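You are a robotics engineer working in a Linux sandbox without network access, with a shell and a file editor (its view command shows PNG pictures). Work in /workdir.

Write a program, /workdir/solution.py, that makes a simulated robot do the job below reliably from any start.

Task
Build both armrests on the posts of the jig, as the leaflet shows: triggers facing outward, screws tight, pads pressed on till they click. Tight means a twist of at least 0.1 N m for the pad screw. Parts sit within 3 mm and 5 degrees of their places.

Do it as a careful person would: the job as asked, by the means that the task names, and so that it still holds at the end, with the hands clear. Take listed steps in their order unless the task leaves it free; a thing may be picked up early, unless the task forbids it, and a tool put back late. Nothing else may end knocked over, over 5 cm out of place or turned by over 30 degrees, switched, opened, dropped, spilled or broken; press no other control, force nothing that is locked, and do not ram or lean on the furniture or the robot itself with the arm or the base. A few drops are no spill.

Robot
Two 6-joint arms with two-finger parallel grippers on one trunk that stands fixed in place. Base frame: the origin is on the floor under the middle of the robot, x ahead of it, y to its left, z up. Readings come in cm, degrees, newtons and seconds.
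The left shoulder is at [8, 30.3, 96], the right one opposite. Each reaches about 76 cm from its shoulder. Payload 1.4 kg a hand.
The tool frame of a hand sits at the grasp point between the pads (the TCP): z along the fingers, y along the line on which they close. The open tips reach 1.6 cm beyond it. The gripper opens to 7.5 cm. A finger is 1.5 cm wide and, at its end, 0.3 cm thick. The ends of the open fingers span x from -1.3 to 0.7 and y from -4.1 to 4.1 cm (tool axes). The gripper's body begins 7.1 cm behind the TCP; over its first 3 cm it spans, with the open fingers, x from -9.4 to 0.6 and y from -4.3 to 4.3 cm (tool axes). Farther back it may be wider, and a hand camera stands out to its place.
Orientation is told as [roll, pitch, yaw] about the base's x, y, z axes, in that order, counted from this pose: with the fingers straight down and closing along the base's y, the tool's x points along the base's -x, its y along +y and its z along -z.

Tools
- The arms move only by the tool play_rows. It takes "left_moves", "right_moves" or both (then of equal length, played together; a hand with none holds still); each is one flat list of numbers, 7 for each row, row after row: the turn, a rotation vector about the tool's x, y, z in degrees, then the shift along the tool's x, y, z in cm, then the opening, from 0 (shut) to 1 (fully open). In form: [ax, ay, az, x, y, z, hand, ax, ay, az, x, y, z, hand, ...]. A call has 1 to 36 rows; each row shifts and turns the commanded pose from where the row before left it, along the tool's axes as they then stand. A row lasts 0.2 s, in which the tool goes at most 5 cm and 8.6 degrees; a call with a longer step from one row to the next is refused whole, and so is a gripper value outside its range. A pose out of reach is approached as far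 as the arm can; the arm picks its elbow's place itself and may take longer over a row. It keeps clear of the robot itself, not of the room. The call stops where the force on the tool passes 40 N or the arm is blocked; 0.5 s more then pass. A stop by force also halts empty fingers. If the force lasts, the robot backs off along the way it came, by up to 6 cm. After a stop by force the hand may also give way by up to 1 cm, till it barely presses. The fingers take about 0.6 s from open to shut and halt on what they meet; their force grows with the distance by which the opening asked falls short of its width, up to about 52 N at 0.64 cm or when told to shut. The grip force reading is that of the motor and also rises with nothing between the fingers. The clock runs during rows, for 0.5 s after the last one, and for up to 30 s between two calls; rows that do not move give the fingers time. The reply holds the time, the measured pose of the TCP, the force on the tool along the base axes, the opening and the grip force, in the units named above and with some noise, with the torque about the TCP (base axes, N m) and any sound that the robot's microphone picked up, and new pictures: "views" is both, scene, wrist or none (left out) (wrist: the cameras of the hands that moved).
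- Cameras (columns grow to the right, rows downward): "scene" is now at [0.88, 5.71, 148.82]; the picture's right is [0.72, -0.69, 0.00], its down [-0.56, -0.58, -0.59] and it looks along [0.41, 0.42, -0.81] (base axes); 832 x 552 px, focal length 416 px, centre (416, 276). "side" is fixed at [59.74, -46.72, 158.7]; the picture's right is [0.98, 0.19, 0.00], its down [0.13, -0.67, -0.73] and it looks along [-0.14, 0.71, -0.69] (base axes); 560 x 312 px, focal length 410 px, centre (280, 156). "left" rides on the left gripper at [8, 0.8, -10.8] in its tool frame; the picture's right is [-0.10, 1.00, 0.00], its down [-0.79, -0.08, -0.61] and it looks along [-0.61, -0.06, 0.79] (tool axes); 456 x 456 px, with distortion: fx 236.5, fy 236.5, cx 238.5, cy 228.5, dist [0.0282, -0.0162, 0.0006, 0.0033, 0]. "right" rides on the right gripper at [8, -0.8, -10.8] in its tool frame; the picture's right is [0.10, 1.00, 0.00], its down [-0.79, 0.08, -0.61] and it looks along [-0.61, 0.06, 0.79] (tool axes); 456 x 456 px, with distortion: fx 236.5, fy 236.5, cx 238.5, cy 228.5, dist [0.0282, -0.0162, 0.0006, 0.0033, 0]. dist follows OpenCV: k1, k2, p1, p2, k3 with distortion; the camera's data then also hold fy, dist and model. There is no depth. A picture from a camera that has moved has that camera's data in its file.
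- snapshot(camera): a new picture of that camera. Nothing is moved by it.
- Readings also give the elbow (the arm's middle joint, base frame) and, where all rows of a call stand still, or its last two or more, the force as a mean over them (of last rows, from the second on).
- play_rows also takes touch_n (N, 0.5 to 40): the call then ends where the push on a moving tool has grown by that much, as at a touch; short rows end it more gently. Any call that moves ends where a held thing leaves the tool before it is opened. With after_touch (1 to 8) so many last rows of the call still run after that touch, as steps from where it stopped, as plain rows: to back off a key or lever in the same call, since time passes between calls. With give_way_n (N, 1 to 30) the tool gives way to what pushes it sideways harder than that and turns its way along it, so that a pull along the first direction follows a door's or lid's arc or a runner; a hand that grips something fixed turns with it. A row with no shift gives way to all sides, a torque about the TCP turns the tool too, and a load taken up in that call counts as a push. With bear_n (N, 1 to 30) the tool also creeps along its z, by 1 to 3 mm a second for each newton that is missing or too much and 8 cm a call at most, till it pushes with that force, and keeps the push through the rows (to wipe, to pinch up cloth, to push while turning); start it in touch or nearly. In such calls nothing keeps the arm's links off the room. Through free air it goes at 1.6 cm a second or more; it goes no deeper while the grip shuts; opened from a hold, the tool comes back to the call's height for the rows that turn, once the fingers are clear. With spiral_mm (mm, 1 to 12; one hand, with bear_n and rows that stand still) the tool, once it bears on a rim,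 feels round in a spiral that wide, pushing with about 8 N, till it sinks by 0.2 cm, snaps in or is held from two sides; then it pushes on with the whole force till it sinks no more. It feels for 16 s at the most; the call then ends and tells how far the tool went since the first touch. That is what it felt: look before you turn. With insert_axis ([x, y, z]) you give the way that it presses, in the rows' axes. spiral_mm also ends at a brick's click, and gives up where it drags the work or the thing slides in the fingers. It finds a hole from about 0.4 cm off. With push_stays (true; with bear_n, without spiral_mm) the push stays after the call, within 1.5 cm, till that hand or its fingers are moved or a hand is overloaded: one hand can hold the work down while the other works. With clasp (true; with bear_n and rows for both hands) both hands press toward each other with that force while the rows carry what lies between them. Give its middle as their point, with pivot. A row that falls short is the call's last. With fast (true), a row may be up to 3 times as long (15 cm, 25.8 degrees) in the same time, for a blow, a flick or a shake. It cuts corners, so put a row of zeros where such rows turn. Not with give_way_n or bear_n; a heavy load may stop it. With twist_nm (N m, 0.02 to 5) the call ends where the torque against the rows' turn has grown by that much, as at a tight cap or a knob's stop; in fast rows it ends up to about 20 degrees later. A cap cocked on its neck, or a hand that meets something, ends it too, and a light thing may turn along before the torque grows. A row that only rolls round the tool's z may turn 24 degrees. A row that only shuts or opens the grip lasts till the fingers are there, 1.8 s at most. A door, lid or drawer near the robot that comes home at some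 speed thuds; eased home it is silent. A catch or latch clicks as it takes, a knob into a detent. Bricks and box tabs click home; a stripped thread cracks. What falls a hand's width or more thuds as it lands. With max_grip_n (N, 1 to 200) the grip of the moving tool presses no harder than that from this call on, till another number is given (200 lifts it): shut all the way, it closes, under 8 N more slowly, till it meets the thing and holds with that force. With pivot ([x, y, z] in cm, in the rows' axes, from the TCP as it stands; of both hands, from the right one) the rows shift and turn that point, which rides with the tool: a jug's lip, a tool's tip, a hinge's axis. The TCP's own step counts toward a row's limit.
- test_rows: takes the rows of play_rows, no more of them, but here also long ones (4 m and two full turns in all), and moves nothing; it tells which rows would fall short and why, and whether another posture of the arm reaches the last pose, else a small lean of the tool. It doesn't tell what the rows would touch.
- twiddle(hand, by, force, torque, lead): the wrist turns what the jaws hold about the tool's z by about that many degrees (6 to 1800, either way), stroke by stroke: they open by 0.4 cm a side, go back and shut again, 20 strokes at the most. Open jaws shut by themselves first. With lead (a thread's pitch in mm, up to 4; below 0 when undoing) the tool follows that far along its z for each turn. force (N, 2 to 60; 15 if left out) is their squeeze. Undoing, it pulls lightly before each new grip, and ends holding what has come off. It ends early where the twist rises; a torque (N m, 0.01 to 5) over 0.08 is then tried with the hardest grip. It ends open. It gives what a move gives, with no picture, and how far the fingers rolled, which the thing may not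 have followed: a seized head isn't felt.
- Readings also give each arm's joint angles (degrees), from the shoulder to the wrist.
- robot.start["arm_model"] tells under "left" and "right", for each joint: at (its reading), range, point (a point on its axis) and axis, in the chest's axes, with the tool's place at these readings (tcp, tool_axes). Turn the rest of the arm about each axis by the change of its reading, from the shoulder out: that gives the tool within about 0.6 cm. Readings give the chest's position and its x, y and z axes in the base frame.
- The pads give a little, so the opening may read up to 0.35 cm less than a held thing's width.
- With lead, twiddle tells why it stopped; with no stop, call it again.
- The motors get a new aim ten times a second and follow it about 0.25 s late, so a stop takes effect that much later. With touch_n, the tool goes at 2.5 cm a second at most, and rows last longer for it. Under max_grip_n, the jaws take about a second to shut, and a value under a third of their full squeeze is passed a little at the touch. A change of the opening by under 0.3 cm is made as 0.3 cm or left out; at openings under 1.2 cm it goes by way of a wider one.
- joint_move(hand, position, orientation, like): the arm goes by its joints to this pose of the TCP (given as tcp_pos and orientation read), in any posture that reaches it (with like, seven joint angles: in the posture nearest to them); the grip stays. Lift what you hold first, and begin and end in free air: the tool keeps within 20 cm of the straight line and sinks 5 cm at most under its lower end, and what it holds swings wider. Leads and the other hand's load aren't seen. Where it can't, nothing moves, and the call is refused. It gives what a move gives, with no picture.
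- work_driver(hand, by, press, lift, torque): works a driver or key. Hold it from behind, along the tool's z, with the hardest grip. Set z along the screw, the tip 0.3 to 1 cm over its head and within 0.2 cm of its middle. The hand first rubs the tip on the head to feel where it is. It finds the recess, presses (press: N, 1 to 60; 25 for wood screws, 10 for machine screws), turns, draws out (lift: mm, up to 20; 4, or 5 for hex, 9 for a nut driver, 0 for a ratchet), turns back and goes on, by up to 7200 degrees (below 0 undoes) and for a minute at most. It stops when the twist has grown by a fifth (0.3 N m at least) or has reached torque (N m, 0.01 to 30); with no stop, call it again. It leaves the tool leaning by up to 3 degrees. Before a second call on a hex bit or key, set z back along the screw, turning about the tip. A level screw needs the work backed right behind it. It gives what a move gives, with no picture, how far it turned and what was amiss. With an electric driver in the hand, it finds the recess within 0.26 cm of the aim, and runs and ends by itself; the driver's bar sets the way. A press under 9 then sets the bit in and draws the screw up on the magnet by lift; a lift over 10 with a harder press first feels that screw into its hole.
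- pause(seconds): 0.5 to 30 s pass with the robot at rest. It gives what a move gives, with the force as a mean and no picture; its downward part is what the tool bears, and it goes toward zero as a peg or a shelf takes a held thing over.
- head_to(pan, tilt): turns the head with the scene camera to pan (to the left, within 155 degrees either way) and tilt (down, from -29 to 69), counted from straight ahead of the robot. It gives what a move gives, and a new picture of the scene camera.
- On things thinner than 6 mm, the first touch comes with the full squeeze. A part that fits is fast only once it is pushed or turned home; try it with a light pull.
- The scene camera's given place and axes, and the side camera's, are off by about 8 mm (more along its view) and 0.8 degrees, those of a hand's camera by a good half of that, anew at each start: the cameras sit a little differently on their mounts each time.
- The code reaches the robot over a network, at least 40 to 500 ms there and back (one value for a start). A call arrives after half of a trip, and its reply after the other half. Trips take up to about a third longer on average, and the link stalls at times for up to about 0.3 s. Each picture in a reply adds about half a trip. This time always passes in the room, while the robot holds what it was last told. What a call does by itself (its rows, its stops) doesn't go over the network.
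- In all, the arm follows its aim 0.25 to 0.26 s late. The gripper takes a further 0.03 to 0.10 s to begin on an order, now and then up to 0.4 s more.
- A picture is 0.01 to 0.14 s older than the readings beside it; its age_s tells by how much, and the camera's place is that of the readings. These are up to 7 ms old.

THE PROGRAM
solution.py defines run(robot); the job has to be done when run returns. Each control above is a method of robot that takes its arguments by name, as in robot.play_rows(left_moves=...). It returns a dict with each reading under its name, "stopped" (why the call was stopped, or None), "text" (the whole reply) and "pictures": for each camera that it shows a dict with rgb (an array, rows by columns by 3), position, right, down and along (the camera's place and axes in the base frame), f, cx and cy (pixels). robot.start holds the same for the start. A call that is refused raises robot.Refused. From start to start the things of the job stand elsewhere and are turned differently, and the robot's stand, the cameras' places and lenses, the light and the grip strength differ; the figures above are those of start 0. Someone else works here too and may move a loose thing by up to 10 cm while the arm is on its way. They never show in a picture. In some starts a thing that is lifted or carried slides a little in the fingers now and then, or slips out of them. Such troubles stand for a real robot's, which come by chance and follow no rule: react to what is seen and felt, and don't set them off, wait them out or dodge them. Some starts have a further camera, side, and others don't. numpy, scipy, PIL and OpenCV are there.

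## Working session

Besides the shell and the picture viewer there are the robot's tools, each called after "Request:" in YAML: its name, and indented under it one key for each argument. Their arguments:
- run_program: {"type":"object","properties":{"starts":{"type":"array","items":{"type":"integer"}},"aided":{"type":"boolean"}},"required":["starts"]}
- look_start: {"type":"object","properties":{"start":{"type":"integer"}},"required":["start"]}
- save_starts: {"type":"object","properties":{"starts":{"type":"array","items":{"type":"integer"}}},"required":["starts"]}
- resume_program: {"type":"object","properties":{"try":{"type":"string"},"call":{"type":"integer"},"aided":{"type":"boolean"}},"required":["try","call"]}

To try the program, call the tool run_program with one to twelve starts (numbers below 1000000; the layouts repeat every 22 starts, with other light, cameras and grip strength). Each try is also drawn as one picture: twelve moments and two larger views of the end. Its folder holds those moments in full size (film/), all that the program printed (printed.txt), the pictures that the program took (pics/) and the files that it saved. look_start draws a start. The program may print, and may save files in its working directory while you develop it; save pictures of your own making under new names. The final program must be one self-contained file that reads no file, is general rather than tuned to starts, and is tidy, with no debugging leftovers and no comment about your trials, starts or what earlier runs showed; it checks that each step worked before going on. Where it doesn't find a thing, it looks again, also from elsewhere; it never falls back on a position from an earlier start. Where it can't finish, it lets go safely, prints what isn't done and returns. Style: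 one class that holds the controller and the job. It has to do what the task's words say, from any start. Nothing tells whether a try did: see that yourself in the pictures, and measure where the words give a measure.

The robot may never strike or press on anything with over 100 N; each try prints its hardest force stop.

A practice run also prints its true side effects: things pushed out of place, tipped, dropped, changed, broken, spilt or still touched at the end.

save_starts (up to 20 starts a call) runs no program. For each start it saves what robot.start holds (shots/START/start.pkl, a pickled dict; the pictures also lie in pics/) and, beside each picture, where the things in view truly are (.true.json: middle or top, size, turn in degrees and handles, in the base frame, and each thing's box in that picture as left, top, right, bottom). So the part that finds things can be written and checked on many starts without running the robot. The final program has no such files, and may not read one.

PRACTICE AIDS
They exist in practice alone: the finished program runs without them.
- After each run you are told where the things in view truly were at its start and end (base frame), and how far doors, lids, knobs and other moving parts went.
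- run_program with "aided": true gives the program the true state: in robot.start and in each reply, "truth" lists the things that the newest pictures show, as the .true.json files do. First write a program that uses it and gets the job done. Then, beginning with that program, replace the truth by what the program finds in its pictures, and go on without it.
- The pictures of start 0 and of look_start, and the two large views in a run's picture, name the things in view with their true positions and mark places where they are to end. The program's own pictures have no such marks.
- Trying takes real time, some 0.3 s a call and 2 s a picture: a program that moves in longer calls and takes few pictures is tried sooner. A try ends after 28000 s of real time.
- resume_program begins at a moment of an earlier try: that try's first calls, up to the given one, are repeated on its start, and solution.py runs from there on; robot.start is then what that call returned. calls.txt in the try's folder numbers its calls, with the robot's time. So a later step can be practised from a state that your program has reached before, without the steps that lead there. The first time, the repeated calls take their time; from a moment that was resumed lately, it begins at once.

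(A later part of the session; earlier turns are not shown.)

View /workdir/v/a.png

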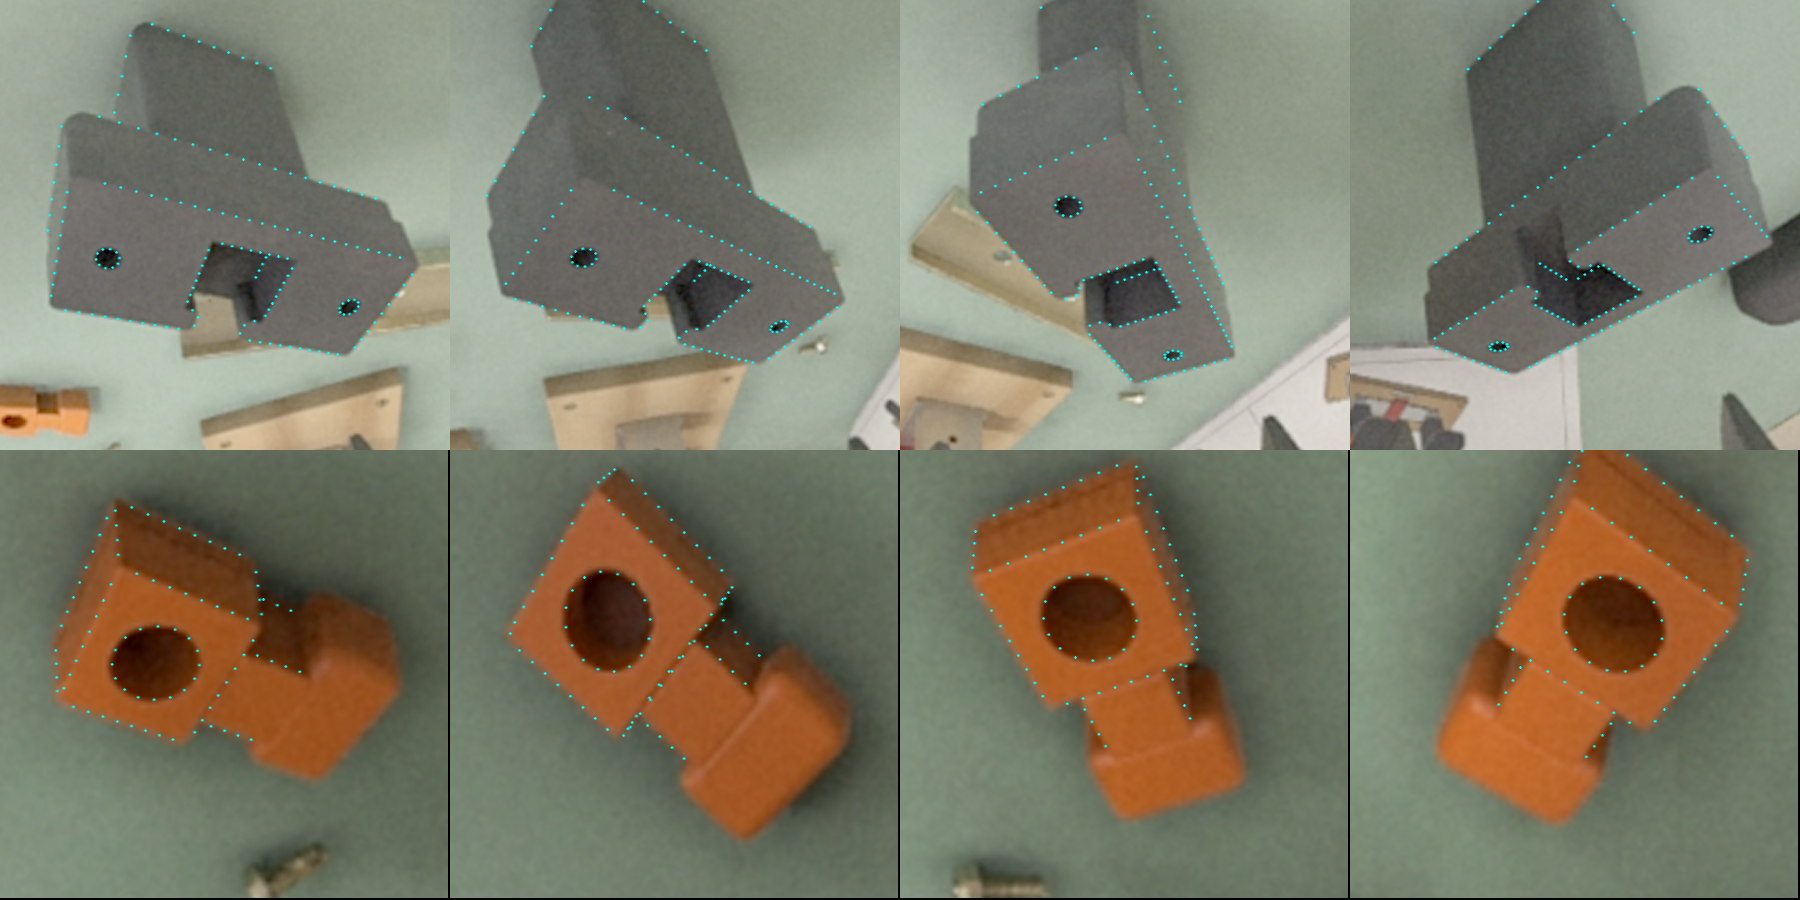

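```bash
cd /workdir; cat > e4.py <<'E'
def aim(h,target,cam,rng):
    best=None
    v=np.array(target,float)-cam;v/=np.linalg.norm(v)
    ray=np.array([0,-.5,1]);ray/=np.linalg.norm(ray)
    u,_,vt=np.linalg.svd(CAM[h][1])
    for a in np.arange(-180,180,5):
        Rc=Rot.from_rotvec(v*np.radians(a)).as_matrix()@Rot.align_vectors([v],[ray])[0].as_matrix()
        R=Rc@(u@vt).T;p=cam-R@CAM[h][0];q=ik(h,p,R)
        if inlim(q,4) and (p+HULL@R.T)[:,2].min()>85:
            s=abs(q[5])+abs(q[4]-90)
            if best is None or s<best[0]:best=(s,q)
    return best and best[1]
def run(robot):
    D=Dev(robot); rng=np.random.default_rng(1)
    try:
        D.jm('right',[25,-48,99],toolR(-40,0))
        D.jm('left',[25,48,99],toolR(40,0))
        for roll,op in((0,0),(0,.6),(45,.3),(90,0),(90,1),(-45,.3),(-90,.5)):
            D.goq('right',ik('right',[40,-8,92],toolR(0,15,roll)),op=op,hold=4)
            for cam in ([38,17,99],[36,15,106]):
                q=aim('left',[40,-8,97],np.array(cam,float),rng)
                if q is not None: D.goq('left',q,views='wrist',hold=2)
    finally: D.save()
E
cat kin.py dev.py e4.py > solution.py
```

```text
(no output)
```

Request:
run_program:
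  starts: [14]

```text
start 14: the program crashed; ended at 23 s after 11 calls; force stops 0; side effects: none; picture: runs/009_start14/film.png
truly, at the start (base frame, cm): arm column middle [54.2, 31.7, 78.2], turned -125.0 degrees; height trigger middle [42.3, 20.0, 74.8], turned -30.0 degrees; trigger spring middle [31.6, 13.2, 74.9], turned 105.0 degrees; pad plate middle [57.7, 21.4, 74.5], turned -102.0 degrees; arm column middle [57.4, -16.2, 78.2], turned 69.0 degrees; height trigger middle [43.8, -16.8, 74.8], turned 89.0 degrees; trigger spring middle [41.7, -26.1, 74.9], turned -49.0 degrees; pad plate middle [54.7, -25.4, 74.5], turned -86.0 degrees; pad screw middle [66.5, 13.4, 74.4], turned -91.0 degrees; pad screw middle [43.6, 14.0, 74.4], turned 78.0 degrees; arm pad middle [55.8, 49.9, 75.4], turned -115.0 degrees; pad screw middle [38.6, -12.0, 74.4], turned -152.0 degrees; arm pad middle [40.0, -36.8, 75.4], turned 82.0 degrees; short gas lift middle [36.6, 76.5, 84.1], turned -90.0 degrees; edge strip middle [54.1, -44.0, 74.4], turned -90.0 degrees; back slat middle [55.6, -49.0, 75.4], turned 0.0 degrees
truly, at the end (base frame, cm): arm column middle [54.2, 31.7, 78.2], turned -125.0 degrees; height trigger middle [42.3, 20.0, 74.8], turned -30.0 degrees; trigger spring middle [31.6, 13.2, 74.9], turned 105.0 degrees; pad plate middle [57.7, 21.4, 74.5], turned -102.0 degrees; arm column middle [57.4, -16.2, 78.2], turned 69.0 degrees; height trigger middle [43.8, -16.8, 74.8], turned 89.0 degrees; trigger spring middle [41.7, -26.1, 74.9], turned -49.0 degrees; pad plate middle [54.7, -25.4, 74.5], turned -86.0 degrees; arm pad middle [55.8, 49.9, 75.4], turned -115.0 degrees; pad screw middle [53.2, -26.9, 75.1], turned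 69.0 degrees; pad screw middle [38.6, -12.0, 74.4], turned -152.0 degrees; arm pad middle [40.0, -36.8, 75.4], turned 82.0 degrees; electric cross screwdriver middle [70.0, -13.8, 89.9], turned -90.0 degrees; way bar (green end pushed in: it drives in; red: o middle [69.5, -13.8, 84.8], slid to 0.5 (shut -0.5, open 0.5); electric cross screwdriver shaft middle [70.1, -13.8, 79.5], turned to 0.0 degrees (shut 0.0, open 360.0); cross screwdriver middle [70.0, -22.3, 84.1], turned -90.0 degrees
truly, parts that move: electric cross screwdriver shaft turns from 0 (shut) to 360 (open) degrees: 0 at the start, 0 to 0 on the way, 0 at the end; way bar (green end pushed in: it drives in; red: o slides from -5 (shut) to 5 (open) mm: 5 at the start, 5 to 5 on the way, 5 at the end
Traceback (most recent call last):
  File "solution.py", line 120, in run
    D.goq('right',ik('right',[40,-8,92],toolR(0,15,roll)),op=op,hold=4)
    ~~~~~^^^^^^^^^^^^^^^^^^^^^^^^^^^^^^^^^^^^^^^^^^^^^^^^^^^^^^^^^^^^^^
  File "solution.py", line 78, in goq
    p,R=s.cmd[h]; q0=ik(h,p,R); assert inlim(q1,2),q1
                                       ~~~~~^^^^^^
AssertionError: [ 30.65418864  14.11949867 104.1708265   48.72937681  97.58288235
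 119.79030399]
```

```bash
cd /workdir; python3 - <<'E'
from vis0 import *
import glob
L=loadlog(sorted(glob.glob('runs/*start14'))[-1][5:])
P=pics(L,'left')[1:];print(len(P))
ims=[crop(p['rgb'],(228,125),125,1.8,.45) for i,p in P[::2][:6]]
L=loadlog('008_start14');P=pics(L,'left')[1:8]
ims+=[crop(P[k][1]['rgb'],(228,270),125,1.8,.45) for k in(3,6)]
tile(ims,4)
E
```

```text
6
```

View /workdir/v/a.png

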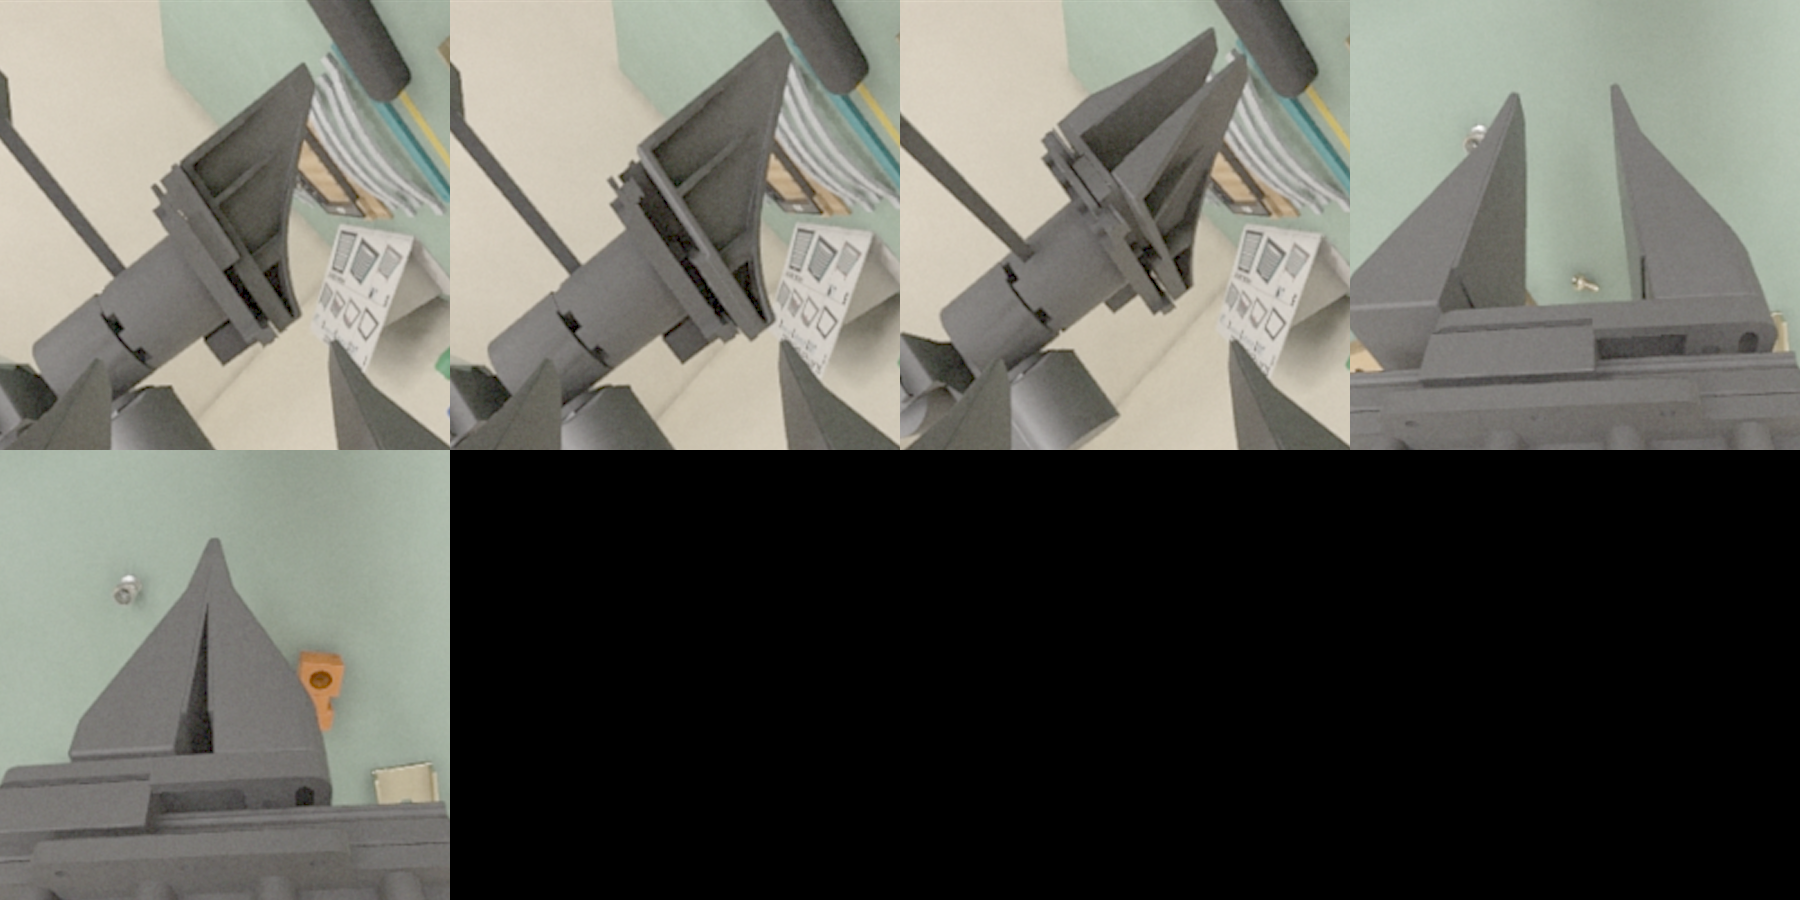

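```bash
cd /workdir; ls; ls runs; wc -l *.py; cat kin.py dev.py
```

```text
ba1.pkl
ba1.py
ba2.py
dev.py
e1.py
e2.py
e3.py
e4.py
err1.py
err2.py
hy.py
kin.py
pics
runs
sheet.py
shots
solution.py
start0
tab.py
trk0.py
v
vis0.py
002_start1
004_start10
005_start14
006_start14
007_start14
008_start14
009_start14
   61 ba1.py
   68 ba2.py
   66 dev.py
   23 e1.py
   16 e2.py
   26 e3.py
   23 e4.py
   22 err1.py
   17 err2.py
   13 hy.py
   35 kin.py
   13 sheet.py
  124 solution.py
   13 tab.py
   76 trk0.py
   45 vis0.py
  641 total
import numpy as np
from scipy.spatial.transform import Rotation as Rot
SIDE={'left':1.0,'right':-1.0}
LIM=np.array([[-148,173],[-88,118],[2,175],[-88,88],[2,178],[-118,118]],float)
R0=np.diag([-1.,1,-1])
def rx(a): a=np.radians(a);c,s=np.cos(a),np.sin(a);return np.array([[1,0,0],[0,c,-s],[0,s,c]])
def ry(a): a=np.radians(a);c,s=np.cos(a),np.sin(a);return np.array([[c,0,s],[0,1,0],[-s,0,c]])
def rz(a): a=np.radians(a);c,s=np.cos(a),np.sin(a);return np.array([[c,-s,0],[s,c,0],[0,0,1]])
def rpy2R(o): return rz(o[2])@ry(o[1])@rx(o[0])@R0
def R2rpy(R): return Rot.from_matrix(R@R0).as_euler('xyz',degrees=True)
def fk(h,q,links=False):
    s=SIDE[h]
    R=rz(-s*q[0]); p=np.array([6,30*s,96.])+R@[2,0,0]; L=[p]
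    R=R@ry(q[1]); p=p+R@[0,0,26.4]; L.append(p)
    R=R@ry(q[2]); p=p+R@[-6,0,24.5]; L.append(p)
    R=R@ry(q[3]); p=p+R@[0,0,7.4]; L.append(p)
    R=R@rx(-s*(q[4]-90))@rz(-s*q[5]); p=p+R@[4.4,0,16.63]
    return (p,R,L) if links else (p,R)
def ik(h,p,R):
    s=SIDE[h]
    W=np.asarray(p)-R@[4.4,0,16.63]-[6,30*s,96.]
    a=np.degrees(np.arctan2(W[1],W[0]))
    M=rz(-a)@R; z=M[:,2]
    pit=np.degrees(np.arctan2(z[0],z[2]))%360
    b=-np.degrees(np.arcsin(np.clip(z[1],-1,1)))
    N=rx(-b)@ry(-pit)@M
    c=np.degrees(np.arctan2(N[1,0],N[0,0]))
    r=np.hypot(W[0],W[1])-2-7.4*np.sin(np.radians(pit)); zz=W[2]-7.4*np.cos(np.radians(pit))
    l1,l2=26.4,np.hypot(6,24.5); d=np.hypot(r,zz)
    ce=(d*d-l1*l1-l2*l2)/(2*l1*l2)
    if abs(ce)>1: return None
    e=np.arccos(ce)
    q2=np.degrees(np.arctan2(r,zz)-np.arctan2(l2*np.sin(e),l1+l2*ce))
    q3=np.degrees(e+np.arctan2(6,24.5))
    return np.array([-s*a,q2,q3,pit-q2-q3,90-s*b,-s*c])
import pickle,time,os
CAM={'left':(np.array([8,.8,-10.8]),np.array([[-.10,1,0],[-.79,-.08,-.61],[-.61,-.06,.79]]).T),
     'right':(np.array([8,-.8,-10.8]),np.array([[.10,1,0],[-.79,.08,-.61],[-.61,.06,.79]]).T)}
HULL=np.array([[x,y,z] for x in(-1.3,.7) for y in(-4.1,4.1) for z in (1.6,)]+[[x,y,z] for x in(-9.4,.6) for y in(-6,0,6) for z in(-7.1,-11)]+[[8+a,b,-10.8+c] for a in(-2,2.5) for b in(-2.5,2.5) for c in(-2.5,2)])
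def inlim(q,m=3): return q is not None and np.all(q>LIM[:,0]+m) and np.all(q<LIM[:,1]-m) and q[2]>22
class Dev:
    def __init__(s,robot):
        s.r=robot; s.last=robot.start; s.log=[('start',{},dict(robot.start),{})]
        s.cmd={h:s.pose(h) for h in SIDE}
    def call(s,name,**k):
        d=getattr(s.r,name)(**k)
        s.log.append((name,k,dict(d),dict(s.cmd)))
        if 'left_tcp_pos' in d: s.last=d
        assert 'out of reach' not in d['text'],d['text']
        return d
    def save(s): pickle.dump(s.log,open('log.pkl','wb'))
    def pose(s,h):
        return np.array(s.last[h+'_tcp_pos']),rpy2R(s.last[h+'_orientation'])
    def q(s,h): return np.delete(s.last[h+'_joint angles'],2)
    def rows(s,p0,R0_,p1,R1,op,step=4.0,ang=8.0,hold=0):
        rv=Rot.from_matrix(R0_.T@R1).as_rotvec(degrees=True)
        n=max(1,int(np.ceil(max(np.linalg.norm(p1-p0)/step,np.linalg.norm(rv)/ang))))
        out=[];R=R0_
        for i in range(n):
            out+=list(rv/n)+list(R.T@(p1-p0)/n)+[op]
            R=R@Rot.from_rotvec(rv/n,degrees=True).as_matrix()
        out+=[0,0,0,0,0,0,op]*hold
        return [float(x) for x in out]
    verbose=False
    def show(s,h,tag=''):
        if not s.verbose: return
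        d=s.last;p,R=s.cmd[h];p1,R1=s.pose(h);qc=ik(h,p,R)
        print(h,tag,np.round(p,2),'err',np.round(p1-p,2),np.round(Rot.from_matrix(R1@R.T).as_rotvec(degrees=True),1),'dq',None if qc is None else np.round(s.q(h)-qc,1),'F',d[h+'_wrist_force'],'op',d[h+'_opening'],d[h+'_grasp_force'],'t',d['time_s'],d['stopped'])
    def go(s,h,p,R,op=1.0,step=4.0,hold=0,**k):
        p0,R0_=s.cmd[h]; p=np.array(p,float); s.cmd[h]=(p,R)
        d=s.call('play_rows',**{h+'_moves':s.rows(p0,R0_,p,R,op,step,hold=hold)},**k)
        s.show(h,'go'); return d
    def jm(s,h,p,R):
        p=np.array(p,float); s.cmd[h]=(p,R)
        d=s.call('joint_move',hand=h,position=[float(x) for x in p],orientation=[float(x) for x in R2rpy(R)])
        s.show(h,'jm'); return d
    def goq(s,h,q1,op=1.0,hold=1,**k):
        p,R=s.cmd[h]; q0=ik(h,p,R); assert inlim(q1,2),q1
        for n in range(1,36):
            P=[fk(h,q0+(q1-q0)*i/n) for i in range(n+1)]
            if all(np.linalg.norm(a[0]-b[0])<4.5 and Rot.from_matrix(a[1].T@b[1]).magnitude()<np.radians(8.3) for a,b in zip(P,P[1:])):break
        rows=[]
        for a,b in zip(P,P[1:]): rows+=s.rows(*a,*b,op,5,8.6)
        s.cmd[h]=P[-1]
        d=s.call('play_rows',**{h+'_moves':rows+[0,0,0,0,0,0,op]*hold},**k)
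        s.show(h,'goq'); return d
def toolR(az,tilt,roll=0):
    return rz(az)@ry(-tilt)@R0@rz(roll)
def sample_view(h,target,rng,dist,zmin,xmax=63,el=(40,90)):
    for _ in range(20000):
        az=rng.uniform(-180,180);e=rng.uniform(*el);d=rng.uniform(*dist)
        v=rz(az)@ry(e)@[1,0,0]
        c=np.array(target)-v*d
        ray=np.array([rng.uniform(-.15,.15),rng.uniform(-.5,-.3),1]);ray/=np.linalg.norm(ray)
        Rc=Rot.from_rotvec(v*rng.uniform(-np.pi,np.pi)).as_matrix()@Rot.align_vectors([v],[ray])[0].as_matrix()
        u,_,vt=np.linalg.svd(CAM[h][1]); R=Rc@(u@vt).T; p=c-R@CAM[h][0]
        q=ik(h,p,R)
        if not inlim(q,6):continue
        H=p+HULL@R.T
        if H[:,2].min()<zmin or H[:,0].max()>xmax or R[2,2]>-.5:continue
        return q
```

```bash
cd /workdir; cat vis0.py trk0.py; cat tab.py sheet.py
```

```text
import numpy as np,cv2,pickle
from kin import *
np.set_printoptions(precision=2,suppress=True,linewidth=170)
class Cam:
    def __init__(s,d):
        s.rgb=d['rgb']; s.p=np.array(d['position'],float)
        u,_,vt=np.linalg.svd(np.array([d['right'],d['down'],d['along']]).T); s.R=u@vt
        s.f=np.array([d['f'],d.get('fy',d['f'])]); s.c=np.array([d['cx'],d['cy']]); s.k=np.array(d.get('dist',np.zeros(5)))
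    def proj(s,P):
        X=(np.asarray(P,float)-s.p)@s.R; z=np.maximum(X[...,2],1e-3); x=X[...,0]/z;y=X[...,1]/z
        r=np.minimum(x*x+y*y,2.5);k=s.k;g=1+r*(k[0]+r*(k[1]+r*k[4]))
        return np.stack([x*g+2*k[2]*x*y+k[3]*(r+2*x*x),y*g+k[2]*(r+2*y*y)+2*k[3]*x*y],-1)*s.f+s.c
    def ray(s,uv):
        m=(np.asarray(uv,float)-s.c)/s.f; x=m[...,0].copy();y=m[...,1].copy();k=s.k
        for _ in range(5):
            r=x*x+y*y;g=1+r*(k[0]+r*(k[1]+r*k[4]))
            x,y=(m[...,0]-2*k[2]*x*y-k[3]*(r+2*x*x))/g,(m[...,1]-k[2]*(r+2*y*y)-2*k[3]*x*y)/g
        return np.stack([x,y,np.ones_like(x)],-1)@s.R.T
    def hit(s,uv,z):
        v=s.ray(uv); return s.p+v*((z-s.p[2])/v[...,2])[...,None]
def ortho(c,x0,x1,y0,y1,z,res=30,grid=1,gam=1):
    xs=np.arange(x1,x0,-1/res);ys=np.arange(y1,y0,-1/res)
    P=np.stack([*np.meshgrid(xs,ys,indexing='ij'),np.full((len(xs),len(ys)),z)],-1)
    uv=c.proj(P).astype(np.float32)
    im=cv2.remap(c.rgb,uv[...,0],uv[...,1],cv2.INTER_CUBIC)[...,::-1].copy()
    im=(255*(im/255.)**gam).astype(np.uint8)
    if grid:
        for x in np.arange(np.ceil(x0),x1,grid):
            r=int((x1-x)*res); cv2.putText(im,f'{x:.0f}',(0,r+4),0,.35,(0,255,255),1)
            for y in np.arange(np.ceil(y0),y1,grid): cv2.circle(im,(int((y1-y)*res),r),1,(255,255,0),-1)
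        for y in np.arange(np.ceil(y0),y1,grid): cv2.putText(im,f'{y:.0f}',(int((y1-y)*res)-6,10),0,.35,(0,255,255),1)
    return im
def loadlog(r): return pickle.load(open(f'runs/{r}/log.pkl','rb'))
def pics(L,cam): return [(i,l[2]['pictures'][cam]) for i,l in enumerate(L) if cam in l[2].get('pictures',{})]
def crop(rgb,uv,half=60,sc=5,gam=1):
    M=np.array([[sc,0,(half-uv[0])*sc],[0,sc,(half-uv[1])*sc]],float)
    im=cv2.warpAffine(rgb,M,(int(2*half*sc),int(2*half*sc)),flags=cv2.INTER_CUBIC)[...,::-1].copy()
    return (255*(im/255.)**gam).astype(np.uint8)
def tile(ims,cols,out='v/a.png',labels=None):
    h=max(i.shape[0] for i in ims); w=max(i.shape[1] for i in ims)
    S=np.zeros((h*((len(ims)+cols-1)//cols),w*cols,3),np.uint8)
    for k,i in enumerate(ims):
        r,c=divmod(k,cols); S[r*h:r*h+i.shape[0],c*w:c*w+i.shape[1]]=i
        if labels: cv2.putText(S,str(labels[k]),(c*w+3,r*h+14),0,0.45,(0,255,255),1)
    cv2.imwrite(out,S)
from vis0 import *
import copy
class Model:
    def __init__(s): s.P=[];s.T=[];s.K=[];s.B=[]
    def seg(s,a,b,n=None,k=0,trim=.12):
        a=np.array(a,float);b=np.array(b,float)
        for t in (np.arange(n)+.5)/n: s.P.append(a+(b-a)*(trim/2+t*(1-trim)));s.T.append((b-a)/np.linalg.norm(b-a));s.K.append(k)
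    def rect(s,x0,x1,y0,y1,z,nx,ny,k=0):
        s.seg([x0,y0,z],[x1,y0,z],nx,k);s.seg([x0,y1,z],[x1,y1,z],nx,k);s.seg([x0,y0,z],[x0,y1,z],ny,k);s.seg([x1,y0,z],[x1,y1,z],ny,k)
    def box(s,x0,x1,y0,y1,z0,z1,nx,ny,nz=0,k=0,foot=True):
        s.B.append([[x0,y0,z0],[x1,y1,z1]])
        s.rect(x0,x1,y0,y1,z1,nx,ny,k)
        if foot:s.rect(x0,x1,y0,y1,z0,nx,ny,k+100)
        if nz:
            for x in(x0,x1):
                for y in(y0,y1): s.seg([x,y,z0],[x,y,z1],nz,k+200)
    def circ(s,c,r,n=8,k=0,u=(1,0,0),v=(0,1,0)):
        u=np.array(u);v=np.array(v)
        for a in np.arange(n)*2*np.pi/n: s.P.append(np.array(c)+r*(u*np.cos(a)+v*np.sin(a)));s.T.append(-u*np.sin(a)+v*np.cos(a));s.K.append(k)
    def done(s):
        s.P,s.T,s.K,s.B=map(np.array,(s.P,s.T,s.K,s.B));return s
def visible(P,eye,B,eps=.04):
    d=(eye-P)[:,None,:]; d=np.where(abs(d)<1e-9,1e-9,d)
    a=(B[None,:,0]+eps-P[:,None])/d;b=(B[None,:,1]-eps-P[:,None])/d
    t0=np.minimum(a,b).max(2);t1=np.maximum(a,b).min(2)
    return ~((t1>np.maximum(t0,0))&(t0<1)).any(1)
def feat(rgb):
    L=np.log(cv2.GaussianBlur(rgb.astype(np.float32),(0,0),.6)+20)
    m=L.mean(2,keepdims=True); return (L-m)*3+m*.8
def search(F,uv,n,rad,mask=None):
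    t=np.stack([-n[:,1],n[:,0]],1); s=np.arange(-rad-1,rad+1.01,.5)
    pr=0
    for o in(-1,0,1):
        g=(uv[:,None]+n[:,None]*s[None,:,None]+o*t[:,None]).astype(np.float32)
        pr=pr+cv2.remap(F,g[...,0],g[...,1],cv2.INTER_LINEAR,borderMode=cv2.BORDER_REPLICATE)/3
    G=np.linalg.norm(pr[:,2:]-pr[:,:-2],axis=2);s=s[1:-1]
    pk=(G[:,1:-1]>=G[:,:-2])&(G[:,1:-1]>=G[:,2:])
    sc=np.where(pk,np.minimum(G[:,1:-1],.25+.2*G[:,1:-1])*np.exp(-.5*(s[1:-1]/(rad*.6))**2),0)
    j=sc.argmax(1)+1;i=np.arange(len(j));a,b,c=G[i,j-1],G[i,j],G[i,j+1]
    off=s[j]+.5*np.clip((a-c)/(2*(a-2*b+c)-1e-9),-.5,.5)
    return off,np.where(sc.max(1)>0,b,0)
def moved(c,x,about):
    c2=copy.copy(c);R=Rot.from_rotvec(x[3:]).as_matrix()
    c2.R=R@c.R;c2.p=about+R@(c.p-about)+x[:3];return c2
def measure(c,F,mask,M,rad):
    uv=c.proj(M.P);t=c.proj(M.P+.05*M.T)-uv;ln=np.linalg.norm(t,axis=1);t/=ln[:,None]+1e-9;n=np.stack([t[:,1],-t[:,0]],1)
    H,W=mask.shape;ok=(uv.min(1)>3)&(uv[:,0]<W-4)&(uv[:,1]<H-4)&(((M.P-c.p)@c.R)[:,2]>2)
    ok[ok]&=~mask[uv[ok,1].astype(int),uv[ok,0].astype(int)]
    ok&=visible(M.P,c.p,M.B)
    i=np.nonzero(ok)[0]
    if len(i)==0: return i,uv[i],n[i],np.zeros(0)
    off,st=search(F,uv[i],n[i],rad);g=st>.03
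    return i[g],(uv[i]+n[i]*off[:,None])[g],n[i][g],np.minimum(st[g]/.15,1)
def track(c,F,mask,M,rads=(14,10,7,5,3,2,2),about=np.zeros(3)):
    for rad in rads:
        i,m,n,w=measure(c,F,mask,M,rad)
        if len(i)<10:return c,9,0
        for it in range(4):
            f=lambda cc:((cc.proj(M.P[i])-m)*n).sum(1)
            r=f(c);J=np.stack([(f(moved(c,e*1e-4,about))-r)/1e-4 for e in np.eye(6)],1)
            ww=w/(1+(r/(rad*.25))**2)
            c=moved(c,-np.linalg.solve(J.T@(J*ww[:,None])+np.diag([.3]*3+[100]*3),J.T@(ww*r)),about)
    return c,np.median(abs(r)),len(i)
def draw(c,M,sc=2,gam=.8,col=(255,255,0)):
    im=(255*(cv2.resize(c.rgb,None,fx=sc,fy=sc,interpolation=cv2.INTER_CUBIC)[...,::-1]/255.)**gam).astype(np.uint8).copy()
    ok=visible(M.P,c.p,M.B)&(((M.P-c.p)@c.R)[:,2]>2)
    for u in (c.proj(M.P[ok])+.5)*sc-.5: cv2.circle(im,tuple(int(x) for x in np.round(u*16)),12,col,-1,cv2.LINE_AA,4)
    return im
def gn(f,x,n=6,c=2.,nr=None):
    x=np.array(x,float)
    for it in range(n):
        r=f(x);J=np.stack([(f(x+e*1e-4)-r)/1e-4 for e in np.eye(len(x))],1)
        w=np.ones(len(r)) if it<2 else 1/(1+(r/c)**2)
        if nr is not None:w[nr:]=1
        x-=np.linalg.solve(J.T@(J*w[:,None]),J.T@(w*r))
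    return x
import json,glob,pickle
import numpy as np
for s in range(22):
    th={}
    for f in glob.glob(f'shots/{s}/pics/*.true.json'):
        for t in json.load(open(f))['things']:
            th[(t['name'],tuple(t['centre']))]=t
    d=pickle.load(open(f'shots/{s}/start.pkl','rb'))
    print('start',s,d['head pan, tilt'],list(d['pictures']),d['left_tcp_pos'],d['right_tcp_pos'],'f',d['pictures']['scene']['f'],d['pictures']['left']['f'],d['pictures']['left']['cx'],d['pictures']['left']['cy'])
    by={}
    for (n,c),t in sorted(th.items()):
        by.setdefault(n,[]).append(f"({c[0]:.0f},{c[1]:.0f},{c[2]:.1f};{t['yaw']:.0f}/{t['tilt']})")
    print('    ',' | '.join(n.split()[-1]+' '+''.join(v) for n,v in by.items()))
import sys,cv2,numpy as np
def sheet(files,out,cols=2,scale=1.0):
    ims=[cv2.imread(f) for f in files]
    ims=[cv2.resize(i,None,fx=scale,fy=scale,interpolation=cv2.INTER_AREA if scale<1 else cv2.INTER_CUBIC) for i in ims]
    h=max(i.shape[0] for i in ims); w=max(i.shape[1] for i in ims)
    rows=(len(ims)+cols-1)//cols
    S=np.zeros((h*rows,w*cols,3),np.uint8)
    for k,(i,f) in enumerate(zip(ims,files)):
        r,c=divmod(k,cols); S[r*h:r*h+i.shape[0],c*w:c*w+i.shape[1]]=i
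        cv2.putText(S,'/'.join(f.split('/')[-3:]).replace('/pics',''),(c*w+3,r*h+14),0,0.45,(0,255,255),1)
    cv2.imwrite(out,S)
if __name__=='__main__':
    sheet(sys.argv[4:],sys.argv[1],int(sys.argv[2]),float(sys.argv[3]))
```

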